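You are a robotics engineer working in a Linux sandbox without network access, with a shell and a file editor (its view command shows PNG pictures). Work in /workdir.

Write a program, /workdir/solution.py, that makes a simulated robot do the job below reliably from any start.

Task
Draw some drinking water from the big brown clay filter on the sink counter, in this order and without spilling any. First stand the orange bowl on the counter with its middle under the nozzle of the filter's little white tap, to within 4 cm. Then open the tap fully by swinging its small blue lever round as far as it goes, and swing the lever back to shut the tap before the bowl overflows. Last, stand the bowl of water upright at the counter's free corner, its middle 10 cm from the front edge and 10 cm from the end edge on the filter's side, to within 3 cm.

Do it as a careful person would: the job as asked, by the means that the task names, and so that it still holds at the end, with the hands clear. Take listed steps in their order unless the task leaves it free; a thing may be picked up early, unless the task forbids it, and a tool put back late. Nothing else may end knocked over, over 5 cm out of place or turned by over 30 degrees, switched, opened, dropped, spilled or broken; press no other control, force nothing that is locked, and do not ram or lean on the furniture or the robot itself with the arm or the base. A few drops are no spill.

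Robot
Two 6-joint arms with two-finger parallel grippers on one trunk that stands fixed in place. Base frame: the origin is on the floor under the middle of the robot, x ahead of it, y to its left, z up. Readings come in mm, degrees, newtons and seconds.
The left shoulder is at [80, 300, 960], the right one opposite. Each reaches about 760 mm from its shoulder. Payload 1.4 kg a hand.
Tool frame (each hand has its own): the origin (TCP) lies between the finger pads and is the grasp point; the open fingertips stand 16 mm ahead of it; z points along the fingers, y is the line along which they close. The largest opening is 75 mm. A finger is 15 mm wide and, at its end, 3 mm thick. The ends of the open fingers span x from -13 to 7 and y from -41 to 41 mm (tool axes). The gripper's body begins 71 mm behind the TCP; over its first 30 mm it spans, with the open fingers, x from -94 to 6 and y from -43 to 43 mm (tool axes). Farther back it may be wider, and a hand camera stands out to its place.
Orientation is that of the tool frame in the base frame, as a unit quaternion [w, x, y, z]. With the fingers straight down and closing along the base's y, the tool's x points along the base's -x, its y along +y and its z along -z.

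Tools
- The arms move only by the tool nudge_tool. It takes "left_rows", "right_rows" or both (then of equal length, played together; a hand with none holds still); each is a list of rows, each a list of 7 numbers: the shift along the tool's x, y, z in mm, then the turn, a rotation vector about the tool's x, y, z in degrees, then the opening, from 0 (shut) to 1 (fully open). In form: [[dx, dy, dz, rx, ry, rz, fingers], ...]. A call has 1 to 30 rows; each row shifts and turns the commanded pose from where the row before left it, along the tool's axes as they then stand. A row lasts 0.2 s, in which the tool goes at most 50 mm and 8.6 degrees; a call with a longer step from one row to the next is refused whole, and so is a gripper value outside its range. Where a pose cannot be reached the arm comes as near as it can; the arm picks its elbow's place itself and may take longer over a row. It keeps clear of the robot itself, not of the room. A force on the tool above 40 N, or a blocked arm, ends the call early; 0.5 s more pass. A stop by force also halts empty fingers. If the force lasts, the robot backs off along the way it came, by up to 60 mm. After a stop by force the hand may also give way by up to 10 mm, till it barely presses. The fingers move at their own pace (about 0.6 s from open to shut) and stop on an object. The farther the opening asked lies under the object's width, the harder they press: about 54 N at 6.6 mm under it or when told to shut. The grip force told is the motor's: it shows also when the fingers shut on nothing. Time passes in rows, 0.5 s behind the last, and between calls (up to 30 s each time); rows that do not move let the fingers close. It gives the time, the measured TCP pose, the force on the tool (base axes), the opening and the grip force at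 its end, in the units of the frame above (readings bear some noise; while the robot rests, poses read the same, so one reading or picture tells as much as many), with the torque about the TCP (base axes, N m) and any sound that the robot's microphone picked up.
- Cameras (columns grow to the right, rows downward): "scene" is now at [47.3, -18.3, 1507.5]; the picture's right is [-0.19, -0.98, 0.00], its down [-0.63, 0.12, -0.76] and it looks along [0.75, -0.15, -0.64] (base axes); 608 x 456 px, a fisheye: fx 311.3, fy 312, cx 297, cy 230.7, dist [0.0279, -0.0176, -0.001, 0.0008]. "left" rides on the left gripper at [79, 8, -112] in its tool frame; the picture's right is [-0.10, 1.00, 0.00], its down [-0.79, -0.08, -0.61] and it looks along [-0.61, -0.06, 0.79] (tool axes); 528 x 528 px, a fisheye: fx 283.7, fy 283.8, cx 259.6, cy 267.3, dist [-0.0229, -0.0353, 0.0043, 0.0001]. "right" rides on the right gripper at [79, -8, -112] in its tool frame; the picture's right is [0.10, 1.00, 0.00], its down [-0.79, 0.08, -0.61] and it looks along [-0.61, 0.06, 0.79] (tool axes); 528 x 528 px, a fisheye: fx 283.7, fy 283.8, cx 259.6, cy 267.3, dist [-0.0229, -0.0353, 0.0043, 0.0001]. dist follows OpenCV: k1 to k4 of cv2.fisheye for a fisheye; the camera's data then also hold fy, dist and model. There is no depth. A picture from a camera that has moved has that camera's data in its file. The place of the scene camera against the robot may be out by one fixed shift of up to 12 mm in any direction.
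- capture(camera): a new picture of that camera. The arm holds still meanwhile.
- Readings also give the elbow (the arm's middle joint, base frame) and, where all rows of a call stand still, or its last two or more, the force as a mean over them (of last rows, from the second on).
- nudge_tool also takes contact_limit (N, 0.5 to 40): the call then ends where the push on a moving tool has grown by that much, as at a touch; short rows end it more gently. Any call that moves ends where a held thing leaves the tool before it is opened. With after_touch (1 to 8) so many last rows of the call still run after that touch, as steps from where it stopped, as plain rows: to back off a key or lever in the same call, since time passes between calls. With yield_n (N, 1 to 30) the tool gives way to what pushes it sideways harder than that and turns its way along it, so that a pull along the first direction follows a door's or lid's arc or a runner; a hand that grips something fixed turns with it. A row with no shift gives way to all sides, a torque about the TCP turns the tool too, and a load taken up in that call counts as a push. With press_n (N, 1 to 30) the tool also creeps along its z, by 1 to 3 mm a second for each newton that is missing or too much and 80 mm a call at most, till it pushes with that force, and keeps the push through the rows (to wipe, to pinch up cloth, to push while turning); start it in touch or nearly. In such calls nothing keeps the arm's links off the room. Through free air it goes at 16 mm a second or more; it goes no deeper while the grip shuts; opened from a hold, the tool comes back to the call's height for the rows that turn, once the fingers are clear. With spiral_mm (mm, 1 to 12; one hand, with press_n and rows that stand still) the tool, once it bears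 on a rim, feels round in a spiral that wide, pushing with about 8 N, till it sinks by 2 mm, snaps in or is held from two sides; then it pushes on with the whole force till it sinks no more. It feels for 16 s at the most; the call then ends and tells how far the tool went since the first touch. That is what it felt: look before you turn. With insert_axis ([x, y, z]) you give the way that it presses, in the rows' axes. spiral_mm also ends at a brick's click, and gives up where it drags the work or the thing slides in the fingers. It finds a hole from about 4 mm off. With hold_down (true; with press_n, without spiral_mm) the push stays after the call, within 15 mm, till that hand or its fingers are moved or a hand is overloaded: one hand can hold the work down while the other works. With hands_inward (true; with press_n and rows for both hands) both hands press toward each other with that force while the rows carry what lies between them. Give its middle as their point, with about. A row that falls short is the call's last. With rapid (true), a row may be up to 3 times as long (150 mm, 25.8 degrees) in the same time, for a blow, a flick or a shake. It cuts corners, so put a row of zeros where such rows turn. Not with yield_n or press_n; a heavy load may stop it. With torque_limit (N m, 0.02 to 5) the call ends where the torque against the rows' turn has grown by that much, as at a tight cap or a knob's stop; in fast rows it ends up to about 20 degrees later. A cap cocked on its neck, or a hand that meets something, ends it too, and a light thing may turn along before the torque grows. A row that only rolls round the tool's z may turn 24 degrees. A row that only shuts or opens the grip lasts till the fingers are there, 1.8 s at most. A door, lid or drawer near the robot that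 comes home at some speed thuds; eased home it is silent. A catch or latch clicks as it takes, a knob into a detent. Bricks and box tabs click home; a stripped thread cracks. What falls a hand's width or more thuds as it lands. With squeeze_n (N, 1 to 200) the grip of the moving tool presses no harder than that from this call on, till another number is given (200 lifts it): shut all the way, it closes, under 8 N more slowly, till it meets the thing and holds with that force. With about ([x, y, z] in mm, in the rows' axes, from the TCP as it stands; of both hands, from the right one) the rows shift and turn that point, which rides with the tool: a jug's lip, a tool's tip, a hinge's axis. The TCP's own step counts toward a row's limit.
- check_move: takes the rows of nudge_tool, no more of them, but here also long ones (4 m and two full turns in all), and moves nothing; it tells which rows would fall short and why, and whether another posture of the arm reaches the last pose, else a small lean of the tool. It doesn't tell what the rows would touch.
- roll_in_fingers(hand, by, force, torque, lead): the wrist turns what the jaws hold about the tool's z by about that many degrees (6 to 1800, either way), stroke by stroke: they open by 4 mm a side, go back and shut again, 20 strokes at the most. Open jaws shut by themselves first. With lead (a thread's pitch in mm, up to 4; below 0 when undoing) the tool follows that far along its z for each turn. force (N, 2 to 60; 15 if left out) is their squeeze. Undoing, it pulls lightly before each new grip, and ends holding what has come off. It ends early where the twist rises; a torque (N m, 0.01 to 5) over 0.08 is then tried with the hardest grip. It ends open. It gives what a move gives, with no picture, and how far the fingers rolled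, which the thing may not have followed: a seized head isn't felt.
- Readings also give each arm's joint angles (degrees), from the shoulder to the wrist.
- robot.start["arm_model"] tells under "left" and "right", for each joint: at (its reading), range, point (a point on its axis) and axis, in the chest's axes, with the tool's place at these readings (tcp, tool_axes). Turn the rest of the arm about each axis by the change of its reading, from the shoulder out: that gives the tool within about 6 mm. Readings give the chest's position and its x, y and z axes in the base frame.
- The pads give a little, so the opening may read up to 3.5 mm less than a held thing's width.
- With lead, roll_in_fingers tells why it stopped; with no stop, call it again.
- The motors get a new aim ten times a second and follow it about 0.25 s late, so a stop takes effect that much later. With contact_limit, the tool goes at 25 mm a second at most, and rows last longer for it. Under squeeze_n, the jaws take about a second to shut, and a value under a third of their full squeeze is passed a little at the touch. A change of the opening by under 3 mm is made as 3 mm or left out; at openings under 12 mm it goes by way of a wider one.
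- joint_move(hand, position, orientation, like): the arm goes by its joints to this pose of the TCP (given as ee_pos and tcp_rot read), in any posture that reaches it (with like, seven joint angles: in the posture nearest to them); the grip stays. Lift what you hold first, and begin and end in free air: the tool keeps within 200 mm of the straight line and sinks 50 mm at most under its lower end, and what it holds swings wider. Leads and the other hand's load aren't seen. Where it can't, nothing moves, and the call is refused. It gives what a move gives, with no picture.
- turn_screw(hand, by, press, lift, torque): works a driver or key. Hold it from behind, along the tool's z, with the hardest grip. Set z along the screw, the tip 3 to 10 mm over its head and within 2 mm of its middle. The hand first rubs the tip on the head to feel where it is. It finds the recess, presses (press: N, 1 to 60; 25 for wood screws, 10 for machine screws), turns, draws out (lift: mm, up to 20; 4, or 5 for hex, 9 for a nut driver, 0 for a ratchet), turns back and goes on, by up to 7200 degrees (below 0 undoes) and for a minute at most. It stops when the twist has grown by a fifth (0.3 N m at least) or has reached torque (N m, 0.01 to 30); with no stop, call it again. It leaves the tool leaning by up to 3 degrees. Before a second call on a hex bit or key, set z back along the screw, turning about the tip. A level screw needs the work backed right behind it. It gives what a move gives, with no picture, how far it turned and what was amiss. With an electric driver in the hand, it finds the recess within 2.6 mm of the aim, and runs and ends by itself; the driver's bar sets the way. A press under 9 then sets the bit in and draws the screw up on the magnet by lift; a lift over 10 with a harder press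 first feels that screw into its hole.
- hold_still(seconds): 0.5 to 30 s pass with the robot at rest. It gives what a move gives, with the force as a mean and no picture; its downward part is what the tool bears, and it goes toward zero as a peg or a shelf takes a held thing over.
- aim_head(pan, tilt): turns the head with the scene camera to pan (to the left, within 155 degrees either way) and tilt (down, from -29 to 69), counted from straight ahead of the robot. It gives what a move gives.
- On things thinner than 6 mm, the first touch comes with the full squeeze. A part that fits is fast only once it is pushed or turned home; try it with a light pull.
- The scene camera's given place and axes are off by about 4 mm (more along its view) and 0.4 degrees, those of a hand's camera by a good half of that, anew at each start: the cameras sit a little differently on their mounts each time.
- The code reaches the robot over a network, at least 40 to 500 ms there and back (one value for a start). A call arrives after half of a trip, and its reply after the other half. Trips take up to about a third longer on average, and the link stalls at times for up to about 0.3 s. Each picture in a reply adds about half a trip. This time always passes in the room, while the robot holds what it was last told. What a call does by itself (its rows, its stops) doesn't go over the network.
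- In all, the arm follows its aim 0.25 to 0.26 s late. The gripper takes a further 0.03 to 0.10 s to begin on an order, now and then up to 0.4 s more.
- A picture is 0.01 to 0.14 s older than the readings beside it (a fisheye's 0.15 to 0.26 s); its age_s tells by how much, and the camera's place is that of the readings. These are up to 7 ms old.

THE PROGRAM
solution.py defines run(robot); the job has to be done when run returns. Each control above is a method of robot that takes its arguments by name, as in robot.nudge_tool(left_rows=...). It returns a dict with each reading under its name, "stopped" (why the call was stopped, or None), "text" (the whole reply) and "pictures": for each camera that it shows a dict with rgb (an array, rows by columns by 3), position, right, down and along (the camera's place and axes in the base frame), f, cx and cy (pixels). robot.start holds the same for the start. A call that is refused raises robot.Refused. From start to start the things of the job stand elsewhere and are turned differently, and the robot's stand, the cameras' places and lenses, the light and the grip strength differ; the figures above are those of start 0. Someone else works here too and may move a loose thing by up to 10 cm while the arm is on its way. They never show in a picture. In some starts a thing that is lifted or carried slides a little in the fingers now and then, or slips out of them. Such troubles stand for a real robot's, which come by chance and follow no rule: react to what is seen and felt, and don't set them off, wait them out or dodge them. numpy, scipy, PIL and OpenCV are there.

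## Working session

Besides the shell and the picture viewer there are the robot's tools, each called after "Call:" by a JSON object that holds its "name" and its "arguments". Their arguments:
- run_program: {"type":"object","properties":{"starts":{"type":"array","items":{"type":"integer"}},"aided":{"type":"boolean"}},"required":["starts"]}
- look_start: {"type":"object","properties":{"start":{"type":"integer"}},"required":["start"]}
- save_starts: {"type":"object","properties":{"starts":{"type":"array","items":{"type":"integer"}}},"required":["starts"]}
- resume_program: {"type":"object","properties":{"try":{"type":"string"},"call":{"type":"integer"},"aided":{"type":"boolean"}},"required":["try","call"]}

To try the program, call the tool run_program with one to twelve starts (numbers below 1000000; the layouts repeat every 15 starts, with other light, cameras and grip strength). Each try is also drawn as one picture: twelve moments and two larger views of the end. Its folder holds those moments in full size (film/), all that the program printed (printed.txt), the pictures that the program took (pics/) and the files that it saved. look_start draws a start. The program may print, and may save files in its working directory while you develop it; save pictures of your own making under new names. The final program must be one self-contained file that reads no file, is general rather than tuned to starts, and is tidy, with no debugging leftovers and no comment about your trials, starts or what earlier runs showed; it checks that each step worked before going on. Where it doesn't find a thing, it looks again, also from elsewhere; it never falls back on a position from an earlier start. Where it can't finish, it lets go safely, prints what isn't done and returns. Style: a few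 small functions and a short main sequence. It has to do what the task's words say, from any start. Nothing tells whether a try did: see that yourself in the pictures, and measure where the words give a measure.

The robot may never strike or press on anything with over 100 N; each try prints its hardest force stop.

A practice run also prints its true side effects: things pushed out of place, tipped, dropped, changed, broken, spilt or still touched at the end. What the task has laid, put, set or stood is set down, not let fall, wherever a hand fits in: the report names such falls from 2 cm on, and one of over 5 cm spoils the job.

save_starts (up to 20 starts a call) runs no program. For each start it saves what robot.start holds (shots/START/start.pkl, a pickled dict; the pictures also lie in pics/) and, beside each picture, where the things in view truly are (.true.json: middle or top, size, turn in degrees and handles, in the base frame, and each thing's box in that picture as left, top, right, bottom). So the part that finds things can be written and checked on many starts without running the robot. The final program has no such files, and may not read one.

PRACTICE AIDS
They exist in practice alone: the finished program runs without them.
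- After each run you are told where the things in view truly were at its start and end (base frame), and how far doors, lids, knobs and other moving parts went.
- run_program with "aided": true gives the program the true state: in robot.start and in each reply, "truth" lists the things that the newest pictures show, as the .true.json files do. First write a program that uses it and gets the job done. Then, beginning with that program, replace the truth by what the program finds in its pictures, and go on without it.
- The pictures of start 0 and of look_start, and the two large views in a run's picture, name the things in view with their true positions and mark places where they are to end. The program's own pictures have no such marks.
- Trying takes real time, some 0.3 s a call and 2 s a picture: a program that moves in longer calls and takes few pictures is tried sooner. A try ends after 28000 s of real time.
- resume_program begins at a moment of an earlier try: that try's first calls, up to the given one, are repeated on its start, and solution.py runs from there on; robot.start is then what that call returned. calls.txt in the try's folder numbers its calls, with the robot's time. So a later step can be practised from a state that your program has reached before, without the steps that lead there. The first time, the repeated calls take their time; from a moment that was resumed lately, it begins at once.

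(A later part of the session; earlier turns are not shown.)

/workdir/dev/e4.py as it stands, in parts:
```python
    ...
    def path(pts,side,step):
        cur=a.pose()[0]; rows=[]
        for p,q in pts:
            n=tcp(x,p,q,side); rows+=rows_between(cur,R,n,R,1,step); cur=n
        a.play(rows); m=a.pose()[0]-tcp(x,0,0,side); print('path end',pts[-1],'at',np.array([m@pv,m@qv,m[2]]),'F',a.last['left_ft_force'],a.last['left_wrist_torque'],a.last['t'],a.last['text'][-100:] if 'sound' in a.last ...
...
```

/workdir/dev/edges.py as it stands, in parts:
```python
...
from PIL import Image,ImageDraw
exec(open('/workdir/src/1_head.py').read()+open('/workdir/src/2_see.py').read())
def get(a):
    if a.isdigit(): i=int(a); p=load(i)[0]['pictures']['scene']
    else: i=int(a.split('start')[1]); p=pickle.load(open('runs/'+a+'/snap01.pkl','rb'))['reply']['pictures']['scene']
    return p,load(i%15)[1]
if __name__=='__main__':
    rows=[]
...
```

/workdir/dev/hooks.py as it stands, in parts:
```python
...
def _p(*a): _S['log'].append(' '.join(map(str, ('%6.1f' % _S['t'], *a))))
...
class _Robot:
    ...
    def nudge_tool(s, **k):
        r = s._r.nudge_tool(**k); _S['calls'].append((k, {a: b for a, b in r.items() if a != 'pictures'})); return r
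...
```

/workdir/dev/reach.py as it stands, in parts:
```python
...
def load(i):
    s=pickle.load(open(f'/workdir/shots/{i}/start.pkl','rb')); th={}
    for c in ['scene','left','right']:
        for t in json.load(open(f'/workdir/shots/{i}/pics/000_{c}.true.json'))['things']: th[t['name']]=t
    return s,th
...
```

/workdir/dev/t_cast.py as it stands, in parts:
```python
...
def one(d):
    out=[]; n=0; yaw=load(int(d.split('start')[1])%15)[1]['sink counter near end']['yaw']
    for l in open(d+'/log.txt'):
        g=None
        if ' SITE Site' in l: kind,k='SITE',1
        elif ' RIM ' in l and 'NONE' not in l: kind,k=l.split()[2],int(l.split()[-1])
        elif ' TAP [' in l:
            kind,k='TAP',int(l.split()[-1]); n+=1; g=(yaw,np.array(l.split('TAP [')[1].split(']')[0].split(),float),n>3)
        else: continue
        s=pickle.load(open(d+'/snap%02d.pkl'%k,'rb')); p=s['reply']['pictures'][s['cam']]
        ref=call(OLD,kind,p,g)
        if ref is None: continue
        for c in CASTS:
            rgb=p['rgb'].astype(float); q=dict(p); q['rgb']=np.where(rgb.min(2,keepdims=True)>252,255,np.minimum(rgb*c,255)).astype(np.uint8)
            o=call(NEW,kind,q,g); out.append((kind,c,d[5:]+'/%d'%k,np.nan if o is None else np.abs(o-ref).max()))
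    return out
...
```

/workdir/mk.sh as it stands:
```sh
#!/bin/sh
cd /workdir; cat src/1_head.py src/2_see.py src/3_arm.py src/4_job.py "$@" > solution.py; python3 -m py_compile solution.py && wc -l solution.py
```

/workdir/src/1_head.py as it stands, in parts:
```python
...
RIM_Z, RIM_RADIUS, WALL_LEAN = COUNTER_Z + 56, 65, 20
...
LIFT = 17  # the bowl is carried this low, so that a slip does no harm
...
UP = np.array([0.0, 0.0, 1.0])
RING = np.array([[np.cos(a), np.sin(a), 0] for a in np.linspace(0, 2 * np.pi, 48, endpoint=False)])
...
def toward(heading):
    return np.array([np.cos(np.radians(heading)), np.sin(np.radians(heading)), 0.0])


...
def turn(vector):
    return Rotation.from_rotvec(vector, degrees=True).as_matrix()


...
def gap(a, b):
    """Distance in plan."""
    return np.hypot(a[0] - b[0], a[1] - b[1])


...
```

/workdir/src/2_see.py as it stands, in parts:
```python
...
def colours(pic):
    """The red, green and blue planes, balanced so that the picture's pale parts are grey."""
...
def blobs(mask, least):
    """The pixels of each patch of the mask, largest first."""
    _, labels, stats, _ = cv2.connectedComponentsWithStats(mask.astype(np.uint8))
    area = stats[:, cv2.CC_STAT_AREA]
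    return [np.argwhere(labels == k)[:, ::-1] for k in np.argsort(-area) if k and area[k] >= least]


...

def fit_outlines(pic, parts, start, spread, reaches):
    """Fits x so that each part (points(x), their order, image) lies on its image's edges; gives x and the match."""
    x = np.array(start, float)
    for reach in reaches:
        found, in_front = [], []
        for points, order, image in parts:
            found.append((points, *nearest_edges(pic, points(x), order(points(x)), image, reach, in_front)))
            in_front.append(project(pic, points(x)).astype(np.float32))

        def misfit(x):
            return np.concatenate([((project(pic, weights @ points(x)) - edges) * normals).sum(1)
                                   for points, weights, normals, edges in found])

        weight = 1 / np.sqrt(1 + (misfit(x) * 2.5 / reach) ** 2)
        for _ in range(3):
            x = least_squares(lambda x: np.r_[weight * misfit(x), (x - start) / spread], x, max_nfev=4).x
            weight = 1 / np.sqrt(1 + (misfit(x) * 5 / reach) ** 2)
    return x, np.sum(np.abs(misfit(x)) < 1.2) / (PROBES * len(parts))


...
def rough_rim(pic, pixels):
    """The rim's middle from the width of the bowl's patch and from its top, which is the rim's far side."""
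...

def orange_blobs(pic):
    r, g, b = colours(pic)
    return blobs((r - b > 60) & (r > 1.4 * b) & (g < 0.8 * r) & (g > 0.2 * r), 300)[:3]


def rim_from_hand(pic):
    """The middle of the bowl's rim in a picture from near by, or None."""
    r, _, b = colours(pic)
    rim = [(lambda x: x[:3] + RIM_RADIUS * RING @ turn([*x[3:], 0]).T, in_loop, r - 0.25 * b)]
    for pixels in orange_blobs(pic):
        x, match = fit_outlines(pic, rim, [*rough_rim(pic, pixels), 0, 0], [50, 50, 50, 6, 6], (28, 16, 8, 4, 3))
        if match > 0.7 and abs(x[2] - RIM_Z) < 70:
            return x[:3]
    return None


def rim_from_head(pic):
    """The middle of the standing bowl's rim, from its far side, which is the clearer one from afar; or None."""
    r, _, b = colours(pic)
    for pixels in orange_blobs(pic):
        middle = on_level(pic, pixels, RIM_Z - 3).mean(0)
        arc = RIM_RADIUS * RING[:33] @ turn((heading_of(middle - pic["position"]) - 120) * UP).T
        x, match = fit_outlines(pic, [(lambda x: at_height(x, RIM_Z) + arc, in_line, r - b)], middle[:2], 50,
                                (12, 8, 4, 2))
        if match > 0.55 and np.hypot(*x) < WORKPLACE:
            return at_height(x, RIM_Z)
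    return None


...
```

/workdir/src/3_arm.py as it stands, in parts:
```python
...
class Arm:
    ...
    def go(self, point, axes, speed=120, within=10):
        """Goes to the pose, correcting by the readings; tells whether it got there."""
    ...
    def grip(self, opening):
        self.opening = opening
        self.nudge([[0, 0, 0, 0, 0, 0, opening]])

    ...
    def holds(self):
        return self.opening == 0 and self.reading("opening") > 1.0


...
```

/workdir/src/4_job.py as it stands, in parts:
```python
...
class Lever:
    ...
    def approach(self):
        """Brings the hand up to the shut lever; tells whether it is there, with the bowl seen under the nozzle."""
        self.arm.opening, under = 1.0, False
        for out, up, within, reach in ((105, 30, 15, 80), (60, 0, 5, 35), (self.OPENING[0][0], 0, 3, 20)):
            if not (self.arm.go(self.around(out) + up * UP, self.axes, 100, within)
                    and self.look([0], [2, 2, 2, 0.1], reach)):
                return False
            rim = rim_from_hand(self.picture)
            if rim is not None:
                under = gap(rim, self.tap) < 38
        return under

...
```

View /tmp/m.png

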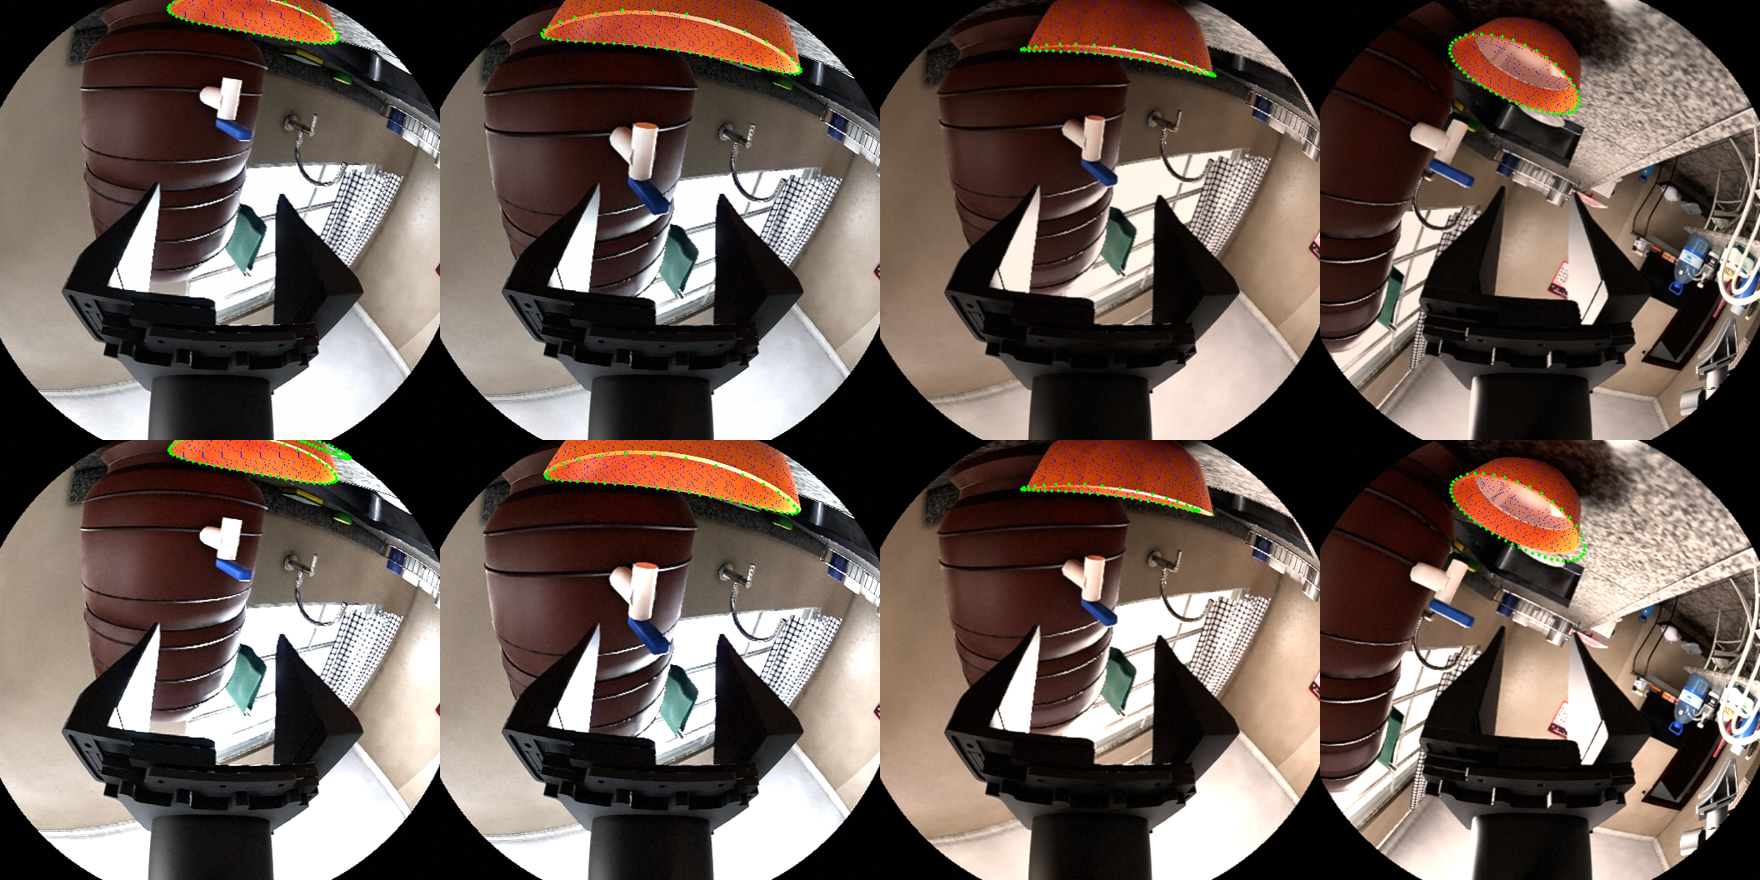

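```bash
cd /workdir && cat > dev/t_cue.py <<'E'
import sys,glob,os,pickle,numpy as np
from multiprocessing import Pool
np.set_printoptions(precision=2,suppress=True,linewidth=170)
src=open('src/1_head.py').read()+open('src/2_see.py').read()
OLD='''    r, _, b = colours(pic)
    rim = [(lambda x: x[:3] + RIM_RADIUS * RING @ turn([*x[3:], 0]).T, in_loop, r - 0.25 * b)]'''
assert OLD in src
def mod(cue):
    G={}; exec(src.replace(OLD,OLD.replace('r, _, b','r, g, b').replace('r - 0.25 * b',cue)),G); f0=G['fit_outlines']; G['M']=[]
    def f1(*a):
        o=f0(*a); G['M'].append(o[1]); return o
    G['fit_outlines']=f1; return G
P=[]
for d in sorted(glob.glob('runs/01[245]*')):
    if not os.path.exists(d+'/log.txt'): continue
    L=open(d+'/log.txt').read().split('\n')
    for i,l in enumerate(L):
        if 'RIM hand' in l and 'NONE' not in l:
            s=pickle.load(open(d+'/snap%02d.pkl'%int(l.split()[-1]),'rb')); P.append((d[5:]+'/'+l.split()[-1],' TAP ' in L[i-1],s['reply']['pictures'][s['cam']]))
G0=mod('r - 0.25 * b'); REF=[G0['rim_from_hand'](p) for _,_,p in P]
def one(cue):
    G=mod(cue); out=[]
    for c in (1,1.35):
        e=[];m=[];t=[];sg=[]
        for (n,tap,p),ref in zip(P,REF):
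            if ref is None: continue
            q=dict(p); q['rgb']=np.minimum(p['rgb']*float(c),255).astype(np.uint8); G['M'].clear(); o=G['rim_from_hand'](q)
            e.append(np.nan if o is None else np.linalg.norm(o-ref)); m.append(G['M'][0] if G['M'] else 0); t.append(tap)
        e,m,t=np.array(e),np.array(m),np.array(t)
        for k in (0,1): out.append(f"x{c} {'tap ' if k else 'take'} miss {np.isnan(e[t==k]).sum()}/{(t==k).sum()} match {np.percentile(m[t==k],[0,5,50])} dev {np.nanpercentile(e[t==k],[50,95,100]).round(1)}")
    return cue+'\n  '+'\n  '.join(out)
if __name__=='__main__':
    for o in Pool(2).map(one,sys.argv[1:],1): print(o)
E
time python3 dev/t_cue.py 'r - 0.25 * b' 'r + g - b' 'r + g - 1.4 * b' 'r + 0.5 * g - 0.9 * b' 'r + 1.5 * g - 2 * b' 'r + 0.6 * g - 0.6 * b'
```

```text
r - 0.25 * b
  x1 take miss 0/118 match [0.22 0.92 0.99] dev [0. 0. 0.]
  x1 tap  miss 0/76 match [0.73 0.77 0.98] dev [0. 0. 0.]
  x1.35 take miss 6/118 match [0.18 0.25 0.97] dev [0.9 3.5 7.6]
  x1.35 tap  miss 12/76 match [0.48 0.62 0.89] dev [ 0.9  6.  10.1]
r + g - b
  x1 take miss 0/118 match [0.23 0.93 1.  ] dev [0.1 0.4 0.8]
  x1 tap  miss 0/76 match [0.73 0.77 0.98] dev [0.1 3.3 8. ]
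  x1.35 take miss 3/118 match [0.2  0.29 0.98] dev [0.6 2.3 4.8]
  x1.35 tap  miss 8/76 match [0.58 0.62 0.92] dev [ 0.7  6.8 12.7]
r + g - 1.4 * b
  x1 take miss 0/118 match [0.27 0.86 0.98] dev [0.1 2.3 4.5]
  x1 tap  miss 2/76 match [0.7  0.76 0.97] dev [ 0.2  6.5 12.6]
  x1.35 take miss 6/118 match [0.18 0.27 0.9 ] dev [1.  4.  5.9]
  x1.35 tap  miss 18/76 match [0.45 0.63 0.76] dev [ 2.5 16.7 24.1]
r + 0.5 * g - 0.9 * b
  x1 take miss 0/118 match [0.27 0.88 0.98] dev [0.1 0.8 4.6]
  x1 tap  miss 0/76 match [0.73 0.75 0.97] dev [ 0.2  4.6 16.6]
  x1.35 take miss 12/118 match [0.15 0.25 0.91] dev [1.  3.8 4.4]
  x1.35 tap  miss 19/76 match [0.55 0.65 0.77] dev [ 2.4 14.1 22.5]
r + 1.5 * g - 2 * b
  x1 take miss 0/118 match [0.25 0.83 0.98] dev [0.3 4.3 5.2]
  x1 tap  miss 3/76 match [0.5  0.73 0.9 ] dev [ 0.3  9.3 17.7]
  x1.35 take miss 12/118 match [0.15 0.25 0.87] dev [1.2 3.9 5. ]
  x1.35 tap  miss 27/76 match [0.58 0.63 0.77] dev [ 3.  13.3 22.9]
r + 0.6 * g - 0.6 * b
  x1 take miss 0/118 match [0.25 0.91 1.  ] dev [0.1 0.3 0.8]
  x1 tap  miss 0/76 match [0.73 0.77 0.97] dev [0.1 3.4 8.5]
  x1.35 take miss 4/118 match [0.18 0.25 0.98] dev [0.7 2.1 9.5]
  x1.35 tap  miss 6/76 match [0.57 0.67 0.95] dev [ 0.7  5.7 10.1]
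real	2m6.216s
user	3m38.879s
sys	0m9.590s
```

```bash
cd /workdir && python3 - <<'E'
s=open('src/2_see.py').read()
old="    return blobs((r - b > 60) & (r > 1.4 * b) & (g < 0.8 * r) & (g > 0.2 * r), 300)[:3]"
new="    return blobs((r - b > 0.38 * (r - b).max()) & (r > 1.4 * b) & (g < 0.85 * r) & (g > 0.2 * r), 300)[:3]"
assert old in s
open('src/2_see.py','w').write(s.replace(old,new))
E
time python3 dev/t_cue.py 'r - 0.25 * b' 'r + g - b' 'r + g - 0.8 * b' 'r + g - 0.6 * b'
```

```text
r - 0.25 * b
  x1 take miss 0/118 match [0.17 0.94 0.98] dev [0. 0. 0.]
  x1 tap  miss 0/76 match [0.73 0.77 0.98] dev [0. 0. 0.]
  x1.35 take miss 5/118 match [0.2  0.28 0.97] dev [ 0.9  3.7 13.4]
  x1.35 tap  miss 14/76 match [0.5  0.63 0.89] dev [0.9 6.1 9.3]
r + g - b
  x1 take miss 0/118 match [0.32 0.95 1.  ] dev [0.1 0.4 0.7]
  x1 tap  miss 0/76 match [0.73 0.77 0.97] dev [0.1 2.9 5.3]
  x1.35 take miss 4/118 match [0.23 0.31 0.98] dev [0.7 2.7 5. ]
  x1.35 tap  miss 9/76 match [0.57 0.63 0.92] dev [ 0.7  7.  12. ]
r + g - 0.8 * b
  x1 take miss 1/118 match [0.38 0.91 1.  ] dev [0.1 0.4 0.7]
  x1 tap  miss 0/76 match [0.72 0.76 0.97] dev [ 0.2  2.3 11.8]
  x1.35 take miss 2/118 match [0.25 0.3  0.98] dev [ 0.6  2.5 10.7]
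  x1.35 tap  miss 1/76 match [0.45 0.75 0.96] dev [0.6 6.2 8.8]
r + g - 0.6 * b
  x1 take miss 1/118 match [0.33 0.87 1.  ] dev [ 0.1  0.6 10.3]
  x1 tap  miss 0/76 match [0.72 0.76 0.97] dev [ 0.1  4.5 10.6]
  x1.35 take miss 4/118 match [0.15 0.27 0.98] dev [ 0.6  1.9 13.7]
  x1.35 tap  miss 2/76 match [0.67 0.76 0.97] dev [0.5 3.9 6.6]
real	1m23.746s
user	2m20.879s
sys	0m6.945s
```

```bash
cd /workdir && cat > /tmp/v2.py <<'E'
import sys; sys.argv=['x']; exec(open('dev/t_cue.py').read().split("def one")[0])
from PIL import Image,ImageDraw
G=mod('r + g - 0.9 * b'); f0=G['fit_outlines']; M=[]
def f1(*a):
    o=f0(*a); M.append((a[2],o)); return o
G['fit_outlines']=f1; ims=[]
for (n,tap,p),ref in zip(P,REF):
    if tap or ref is None: continue
    for c in (1,1.35):
        q=dict(p); q['rgb']=np.minimum(p['rgb']*float(c),255).astype(np.uint8); M.clear(); o=G['rim_from_hand'](q)
        if o is None or (c==1 and M[0][1][1]<0.85):
            print(n,c,o,[round(float(x[1]),2) for a,x in M]); im=Image.fromarray(q['rgb']); d=ImageDraw.Draw(im)
            for b in G['orange_blobs'](q):
                for z in b[::11]: d.point(tuple(z),fill=(0,0,255))
            for a,(x,m) in M:
                for z in G['project'](q,x[:3]+65*G['RING']@G['turn']([*x[3:],0]).T): d.ellipse([*(z-1.5),*(z+1.5)],fill=(0,255,0))
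            ims.append(np.array(im.resize((440,440))))
ims=ims[:8]; ims+=[ims[0]*0]*(-len(ims)%4)
Image.fromarray(np.concatenate([np.concatenate(ims[i:i+4],1) for i in range(0,len(ims),4)],0)).save('/tmp/m.png')
E
python3 /tmp/v2.py
```

```text
014_start102/14 1.35 None [0.7]
014_start105/15 1.35 None [0.65]
014_start108/3 1.35 None [0.35, 0.68]
014_start108/4 1 [569.03 288.73 925.62] [0.3, 0.98]
015_start45012/14 1.35 None [0.68]
```

View /tmp/m.png

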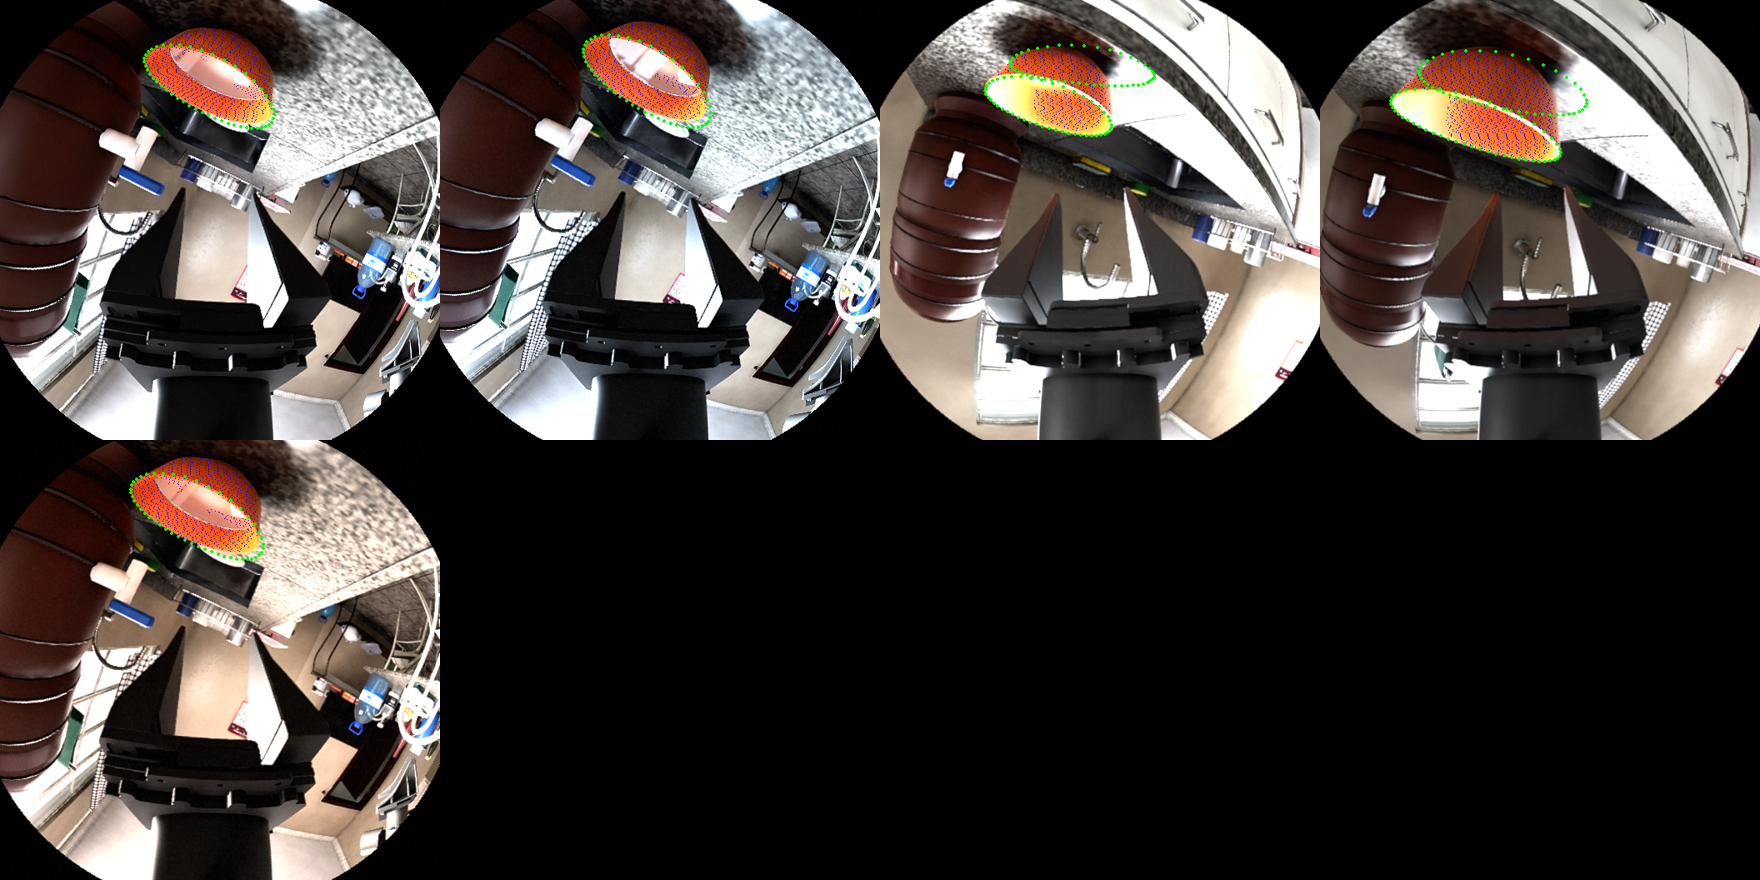

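```bash
cd /workdir && python3 - <<'E'
s=open('src/2_see.py').read()
a=s.index('def orange_blobs'); b=s.index('def rim_from_head')
s=s[:a]+'''def orange_blobs(pic):
    r, g, b = colours(pic)
    orange = (r - b > 0.38 * (r - b).max()) & (r > 1.4 * b) & (g < 0.85 * r) & (g > 0.2 * r)
    return blobs(cv2.morphologyEx(orange.astype(np.uint8), cv2.MORPH_CLOSE, np.ones((7, 7))), 300)[:3]


def rim_from_hand(pic):
    """The middle of the bowl's rim in a picture from near by, or None."""
    r, g, b = colours(pic)

    def ring(x):
        return x[:3] + RIM_RADIUS * RING @ turn([*x[3:], 0]).T

    for pixels in orange_blobs(pic):
        fits = [fit_outlines(pic, [(ring, in_loop, image)], [*rough_rim(pic, pixels), 0, 0], [50, 50, 50, 6, 6], reaches)
                for image, reaches in ((r + g - 0.8 * b, (28, 16, 8, 4, 3)), (r + g - b, (8, 4, 3)))]
        x, match = max(fits, key=lambda fit: fit[1])
        if match > 0.7 and abs(x[2] - RIM_Z) < 70:
            return x[:3]
    return None


'''+s[b:]
open('src/2_see.py','w').write(s)
s=open('dev/t_cue.py').read()
s=s.replace(s[s.index("OLD="):s.index("def mod")],"OLD='((r + g - 0.8 * b, (28, 16, 8, 4, 3)), (r + g - b, (8, 4, 3)))'\n")
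s=s.replace("exec(src.replace(OLD,OLD.replace('r, _, b','r, g, b').replace('r - 0.25 * b',cue)),G)","exec(src.replace(OLD,cue) if cue else open('old/src_015/1_head.py').read()+open('old/src_015/2_see.py').read(),G)")
s=s.replace("G0=mod('r - 0.25 * b')","G0=mod('')").replace("m.append(G['M'][0] if G['M'] else 0)","m.append(max(G['M'],default=0))")
open('dev/t_cue.py','w').write(s)
E
time python3 dev/t_cue.py '((r + g - 0.8 * b, (28, 16, 8, 4, 3)), (r + g - b, (8, 4, 3)))' '((r + g - 0.8 * b, (28, 16, 8, 4, 3)), (r + g - 0.8 * b, (8, 4, 3)))' '((r + g - 0.8 * b, (28, 16, 8, 4, 3)), (r + g - 1.5 * b, (28, 16, 8, 4, 3)))' '((r + g - 0.8 * b, (28, 16, 8, 4, 3)), (r + g - 0.8 * b, (6, 4, 3, 3)))'
```

```text
((r + g - 0.8 * b, (28, 16, 8, 4, 3)), (r + g - b, (8, 4, 3)))
  x1 take miss 0/118 match [0.88 0.95 1.  ] dev [0.1 0.4 0.7]
  x1 tap  miss 0/76 match [0.73 0.77 0.98] dev [ 0.1  3.6 14.6]
  x1.35 take miss 0/118 match [0.75 0.9  0.98] dev [0.6 1.6 5.9]
  x1.35 tap  miss 1/76 match [0.67 0.76 0.96] dev [0.7 4.  7.6]
((r + g - 0.8 * b, (28, 16, 8, 4, 3)), (r + g - 0.8 * b, (8, 4, 3)))
  x1 take miss 0/118 match [0.87 0.95 1.  ] dev [0.1 0.4 0.7]
  x1 tap  miss 0/76 match [0.73 0.77 0.98] dev [ 0.1  3.3 15. ]
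  x1.35 take miss 0/118 match [0.75 0.9  0.98] dev [0.6 1.6 5.9]
  x1.35 tap  miss 1/76 match [0.57 0.75 0.97] dev [0.5 4.8 7.3]
((r + g - 0.8 * b, (28, 16, 8, 4, 3)), (r + g - 1.5 * b, (28, 16, 8, 4, 3)))
  x1 take miss 0/118 match [0.92 0.97 1.  ] dev [0.1 0.5 1.3]
  x1 tap  miss 0/76 match [0.73 0.77 0.98] dev [0.1 2.3 3.9]
  x1.35 take miss 1/118 match [0.63 0.9  0.98] dev [0.6 1.5 5.9]
  x1.35 tap  miss 1/76 match [0.63 0.76 0.95] dev [0.7 4.2 7.6]
((r + g - 0.8 * b, (28, 16, 8, 4, 3)), (r + g - 0.8 * b, (6, 4, 3, 3)))
  x1 take miss 0/118 match [0.87 0.95 1.  ] dev [0.1 0.4 0.7]
  x1 tap  miss 0/76 match [0.73 0.77 0.98] dev [ 0.1  3.7 15.1]
  x1.35 take miss 0/118 match [0.75 0.9  0.98] dev [0.6 1.6 5.9]
  x1.35 tap  miss 2/76 match [0.58 0.75 0.96] dev [0.5 6.3 8. ]
real	1m35.910s
user	2m56.124s
sys	0m4.065s
```

```bash
cd /workdir && python3 - <<'E'
s=open('src/2_see.py').read()
old=s[s.index("        fits = [fit_outlines(pic, [(ring"):s.index("        if match > 0.7 and")]
new='''        start, spread = [*rough_rim(pic, pixels), 0, 0], [50, 50, 50, 6, 6]
        x, match = max((fit_outlines(pic, [(ring, in_loop, r + g - blue * b)], start, spread, (28, 16, 8, 4, 3))
                        for blue in (0.8, 1.5)), key=lambda fit: fit[1])
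'''
open('src/2_see.py','w').write(s.replace(old,new))
E
cat > /tmp/g.py <<'E'
import glob,os,pickle,numpy as np
np.set_printoptions(precision=0,suppress=True,linewidth=170)
exec(open('src/1_head.py').read()+open('src/2_see.py').read())
for d in sorted(glob.glob('runs/01[45]*')):
    L=open(d+'/log.txt').read().split('\n'); out=[]; site=None; head=None
    for i,l in enumerate(L):
        if 'SITE Site' in l: site=np.array(eval(l.split('array(')[1].split(')')[0]))
        if 'RIM head' in l and 'NONE' not in l and not out:
            s=pickle.load(open(d+'/snap%02d.pkl'%int(l.split()[-1]),'rb')); head=rim_from_head(s['reply']['pictures']['scene'])
        if 'RIM hand' in l and ' TAP [' in L[i-1]:
            s=pickle.load(open(d+'/snap%02d.pkl'%int(l.split()[-1]),'rb')); o=rim_from_hand(s['reply']['pictures'][s['cam']])
            x=np.array(L[i-1].split('TAP [')[1].split(']')[0].split(),float); out.append(np.nan if o is None else gap(o,x))
    if out: print(d[5:],np.array(out),'head %.0f'%gap(head,site),end=' | ')
E
python3 /tmp/g.py
```

```text
014_start100 [nan 41. 30.] head 18 | 014_start101 [20. 27. 25.] head 21 | 014_start102 [nan 35. 30.] head 24 | 014_start103 [22. 24. 23.] head 25 | 014_start104 [19. 20. 20.] head 25 | 014_start105 [25. 29. 30.] head 22 | 014_start106 [21. 23. 23.] head 23 | 014_start107 [21. 26. 25.] head 23 | 014_start108 [22. 28. 27.] head 26 | 014_start109 [19. 25. 23.] head 22 | 014_start110 [nan 42. 28.] head 16 | 014_start111 [nan 33. 29.] head 22 | 015_start202 [nan 40. 29.] head 20 | 015_start203 [nan 42. 31.] head 21 | 015_start204 [15. 21. 20.] head 22 | 015_start206 [23. 26. 26.] head 22 | 015_start207 [nan 43. 30.] head 21 | 015_start3170 [nan 36. 23.] head 15 | 015_start3181 [19. 23. 22.] head 22 | 015_start45012 [nan 28. 28.]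 head 21 | 015_start45028 [20. 23. 22.] head 23 | 015_start612344 [22. 25. 27.] head 29 | 015_start612361 [18. 21. 21.] head 22 | 
```

```bash
cd /workdir && cat > dev/moved.py <<'E'
import glob,sys,re,numpy as np
np.set_printoptions(precision=0,suppress=True,linewidth=170)
for d in sorted(sum([glob.glob(g) for g in sys.argv[1:]],[])):
    try: L=open(d+'/log.txt').read().split('\n')
    except: continue
    out=[]; head=None; n=0; ops=[]
    for l in L:
        if ' RIM head' in l and 'NONE' not in l and not n: head=np.array(eval(l.split('RIM head ')[1].split(' true')[0])[-1][0])
        if ' RIM hand' in l: n+=1
        if ' TAP ' in l: n-=1
        if '== take_bowl' in l:
            out.append('take %s looks %d'%('None' if 'None' in l else '%.0f'%np.linalg.norm(np.array(l.split('take_bowl [')[1].split(']')[0].split(),float)[:2]-head),n)); ops=[]
        if ' stroke' in l: ops.append(float(l.split('open ')[1].split()[0]))
        if '== carry_bowl' in l: out.append('open %.1f>%.1f'%(ops[0],ops[-1]))
        if '== leave_bowl' in l: n=0
    print(d[5:],' '.join(out))
E
python3 dev/moved.py 'runs/01[245]*'
```

```text
012_start0 take 19 looks 2 open 3.6>3.6 take 17 looks 0 open 4.4>4.0
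012_start11 take 2 looks 2 open 6.5>6.5 take 2 looks 0 open 6.8>6.8
012_start12 take 18 looks 2 open 7.3>7.3 take 22 looks 0 open 7.8>7.8 take 11 looks 2 open 7.3>7.3
012_start5 take 8 looks 2 open 7.0>6.2 take 8 looks 0 open 7.5>7.5
012_start6 take 15 looks 2 open 4.0>3.9 take 17 looks -1 open 4.4>4.4
012_start9 take 4 looks 2 open 7.3>7.3 take 10 looks 0 open 7.6>7.6
014_start100 take 7 looks 2 open 7.3>7.3 take 0 looks 0 open 8.1>8.1
014_start101 take 13 looks 2 open 7.0>6.7 take 16 looks 0 open 8.0>8.0
014_start102 take 7 looks 2 open 6.5>6.3 take 10 looks 0 open 6.1>6.1
014_start103 take 7 looks 2 open 3.4>3.4 take 5 looks 0 open 4.9>3.4
014_start104 take 9 looks 2 open 5.6>5.6 take 11 looks 0 open 7.0>7.0
014_start105 take 14 looks 2 open 4.2>4.0 take 13 looks 0 open 4.0>4.0
014_start106 take 3 looks 2 open 4.4>4.4 take 4 looks 0 open 4.4>4.4
014_start107 take 16 looks 2 open 2.1>2.1 take 16 looks 0 open 3.1>3.1
014_start108 take 16 looks 2 open 6.7>6.7 take 18 looks 0 open 7.2>7.2
014_start109 take 1 looks 2 open 5.9>5.6 take 4 looks 0 open 6.7>6.7
014_start110 take 9 looks 2 open 7.1>6.5 take 5 looks 0 open 8.1>7.4
014_start111 take 7 looks 2 open 5.7>5.7 take 6 looks 0 open 7.5>6.9
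015_start202 take 1 looks 2 open 6.4>6.4 take 2 looks 0 open 7.4>7.4
015_start203 take 9 looks 2 open 5.9>5.9 take 6 looks 0 open 7.0>6.6
015_start204 take 13 looks 2 open 6.6>6.6 take 11 looks 0 open 7.0>7.0
015_start206 take 15 looks 2 open 6.4>6.2 take 18 looks 0 open 6.7>6.7
015_start207 take 9 looks 2 open 7.0>7.0 take 12 looks 0 open 7.7>7.7
015_start3170 take 19 looks 2 open 9.5>6.5 take 17 looks 0 open 5.1>5.1
015_start3181 take 6 looks 2 open 4.8>4.8 take 6 looks 0 open 4.5>4.5
015_start45012 take 17 looks 2 open 5.9>5.7 take 14 looks 0 open 6.8>6.8
015_start45028 take 20 looks 2 open 3.8>3.6 take 19 looks 0 open 4.6>4.6
015_start612344 take 8 looks 2 open 2.6>2.4 take 9 looks 0 open 3.1>3.1
015_start612361 take 7 looks 2 open 4.1>4.1 take 5 looks 0 open 3.6>3.6
015_start908888 
```

```bash
cd /workdir && sed -i 's/under = gap(rim, self.tap) < 38/under = gap(rim, self.tap) < 42/' src/4_job.py && cat > dev/faults.py <<'E'

# ======== FAULTS
_F = dict(find=0, carry=0, take=0)
_find_bowl, _carry, _take, _run2 = find_bowl, carry_bowl, take_bowl, run
def find_bowl(arms, head):
    rim = _find_bowl(arms, head); _F['find'] += 1
    if _F['find'] == 1:
        a = _F['rng'].uniform(45, 290); rim = rim + 95 * toward(a); _p('FAULT moved', a)
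    return rim
def carry_bowl(arm, shift):
    _F['carry'] += 1
    if _F['carry'] in (1, 3):
        start, axes = arm.position, arm.axes
        for k in (0, .3): arm.go(start + k * shift + LIFT * UP, axes, 45, 4)
        _p('FAULT slip'); arm.grip(0.16); arm.grip(0)
        arm.go(start + .6 * shift + LIFT * UP, axes, 45, 4)
        _p('FAULT holds', arm.holds())
        if arm.holds(): arm.go(start + .6 * shift + 4 * UP, axes, 25, 4)
        return
    return _carry(arm, shift)
def run(robot):
    _F['rng'] = np.random.default_rng(int(abs(robot.start['left_ee_pos'][0] * 10 + robot.start['right_ee_pos'][1] * 70)))
    r = robot.nudge_tool(left_rows=[[0] * 7], right_rows=[[0] * 7]); print('empty', r['left_opening'], r['right_opening'], r['left_finger_force'])
    robot.nudge_tool(left_rows=[[0] * 6 + [1]], right_rows=[[0] * 6 + [1]])
    _run2(robot)
E
./mk.sh dev/hooks.py dev/faults.py
```

```text
719 solution.py
```

Call:
{"name": "run_program", "arguments": {"starts": [908888,107,102,612344,101,3170], "aided": true}}

```text
start 908888: the program ran to its end; ended at 163 s after 111 calls; force stops 0; side effects: none; picture: runs/023_start908888/film.png
truly, at the start (base frame, mm): bowl middle [459.0, 192.0, 898.0], turned 3.0 degrees; sink counter near end top [502.0, 148.0, 870.0], turned -45.0 degrees; clay filter tap middle [544.0, 71.0, 1026.0], turned to 0.0 degrees (shut 0.0, open 80.0); clay water filter middle [661.0, -46.0, 995.0], turned -135.0 degrees
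truly, at the end (base frame, mm): bowl middle [408.0, 102.0, 898.0], turned 14.0 degrees; sink counter near end top [502.0, 148.0, 870.0], turned -45.0 degrees; clay filter tap middle [544.0, 71.0, 1026.0], turned to -0.0 degrees (shut 0.0, open 80.0)
truly, parts that move: clay filter tap turns from 0 (shut) to 80 (open) degrees: 0 at the start, 0 to 80 on the way, -0 at the end
empty 0.0 0.0 43.1

start 107: the program ran to its end; ended at 144 s after 117 calls; force stops 0; side effects: none; picture: runs/023_start107/film.png
truly, at the start (base frame, mm): bowl middle [513.0, 159.0, 898.0], turned 173.0 degrees; sink counter near end top [502.0, 78.0, 870.0], turned -45.0 degrees; clay filter tap middle [544.0, 0.0, 1026.0], turned to 0.0 degrees (shut 0.0, open 80.0); clay water filter middle [661.0, -116.0, 995.0], turned -135.0 degrees
truly, at the end (base frame, mm): bowl middle [409.0, 31.0, 898.0], turned -179.0 degrees; sink counter near end top [502.0, 78.0, 870.0], turned -45.0 degrees; clay filter tap middle [544.0, 0.0, 1026.0], turned to -0.0 degrees (shut 0.0, open 80.0); clay water filter middle [661.0, -116.0, 995.0], turned -135.0 degrees; clay filter top chamber middle [679.0, -134.0, 1220.0], turned -135.0 degrees
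truly, parts that move: clay filter tap turns from 0 (shut) to 80 (open) degrees: 0 at the start, 0 to 80 on the way, -0 at the end; sink window lever turns from 0 (shut) to 60 (open) degrees: -0 at the start, -0 to -0 on the way, -0 at the end
empty 0.0 0.0 39.3

start 102: the program ran to its end; ended at 149 s after 121 calls; force stops 0; side effects: none; picture: runs/023_start102/film.png
truly, at the start (base frame, mm): bowl middle [614.0, -2.0, 898.0], turned 125.0 degrees; sink counter near end top [573.0, -64.0, 870.0], turned -45.0 degrees; clay filter tap middle [615.0, -141.0, 1026.0], turned to 0.0 degrees (shut 0.0, open 80.0); clay water filter middle [732.0, -258.0, 995.0], turned -135.0 degrees
truly, at the end (base frame, mm): bowl middle [473.0, -101.0, 898.0], turned 111.0 degrees; sink counter near end top [573.0, -64.0, 870.0], turned -45.0 degrees; clay filter tap middle [615.0, -141.0, 1026.0], turned to -0.0 degrees (shut 0.0, open 80.0); clay filter top chamber middle [750.0, -276.0, 1220.0], turned -135.0 degrees
truly, parts that move: clay filter tap turns from 0 (shut) to 80 (open) degrees: 0 at the start, 0 to 80 on the way, -0 at the end; sink window lever turns from 0 (shut) to 60 (open) degrees: -0 at the start, -0 to -0 on the way, -0 at the end
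empty 0.0 0.0 44.6

start 612344: the program ran to its end; ended at 149 s after 121 calls; force stops 0; side effects: bowl tipped; spilled 122 ml or g; spilled 122 ml, and the words allow no drop; something was spilt; picture: runs/023_start612344/film.png
truly, at the start (base frame, mm): bowl middle [646.0, 267.0, 898.0], turned -78.0 degrees; sink counter near end top [608.0, 184.0, 870.0], turned -45.0 degrees; clay filter tap middle [651.0, 106.0, 1026.0], turned to 0.0 degrees (shut 0.0, open 80.0)
truly, at the end (base frame, mm): bowl middle [576.0, 175.0, 912.0], turned -62.0 degrees; sink counter near end top [608.0, 184.0, 870.0], turned -45.0 degrees; clay filter tap middle [651.0, 106.0, 1026.0], turned to -0.0 degrees (shut 0.0, open 80.0)
truly, parts that move: clay filter tap turns from 0 (shut) to 80 (open) degrees: 0 at the start, 0 to 80 on the way, -0 at the end
empty 0.0 0.0 39.9
Not done: stand the bowl at the corner (the bowl is not to be seen).

start 101: the program ran to its end; ended at 164 s after 128 calls; force stops 0; side effects: spilled 121 ml or g; spilled 121 ml, and the words allow no drop; something was spilt; picture: runs/023_start101/film.png
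truly, at the start (base frame, mm): bowl middle [564.0, 171.0, 898.0], turned 14.0 degrees; sink counter near end top [600.0, 110.0, 870.0], turned 0.0 degrees; clay filter tap middle [685.0, 85.0, 1026.0], turned to 0.0 degrees (shut 0.0, open 80.0); used coffee cup middle [752.0, 388.0, 760.0], turned 70.0 degrees
truly, at the end (base frame, mm): bowl middle [561.0, 13.0, 898.0], turned 10.0 degrees; sink counter near end top [600.0, 110.0, 870.0], turned 0.0 degrees; clay filter tap middle [685.0, 85.0, 1026.0], turned to -0.0 degrees (shut 0.0, open 80.0)
truly, parts that move: clay filter tap turns from 0 (shut) to 80 (open) degrees: 0 at the start, 0 to 80 on the way, -0 at the end; sink window lever turns from 0 (shut) to 60 (open) degrees: -0 at the start, -0 to -0 on the way, -0 at the end
empty 0.0 0.0 38.5

start 3170: the program ran to its end; ended at 138 s after 114 calls; force stops 0; side effects: none; picture: runs/023_start3170/film.png
truly, at the start (base frame, mm): bowl middle [506.0, 168.0, 898.0], turned -129.0 degrees; sink counter near end top [502.0, 78.0, 870.0], turned -45.0 degrees; clay filter tap middle [544.0, 0.0, 1026.0], turned to 0.0 degrees (shut 0.0, open 80.0); clay water filter middle [661.0, -116.0, 995.0], turned -135.0 degrees; clay filter top chamber middle [679.0, -134.0, 1220.0], turned -135.0 degrees
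truly, at the end (base frame, mm): bowl middle [407.0, 30.0, 898.0], turned -127.0 degrees; sink counter near end top [502.0, 78.0, 870.0], turned -45.0 degrees; clay filter tap middle [544.0, 0.0, 1026.0], turned to -0.0 degrees (shut 0.0, open 80.0); clay water filter middle [661.0, -116.0, 995.0], turned -135.0 degrees; clay filter top chamber middle [679.0, -134.0, 1220.0], turned -135.0 degrees
truly, parts that move: clay filter tap turns from 0 (shut) to 80 (open) degrees: 0 at the start, 0 to 80 on the way, -0 at the end; sink window lever turns from 0 (shut) to 60 (open) degrees: -0 at the start, -0 to -0 on the way, -0 at the end
empty 0.0 0.0 46.2
```

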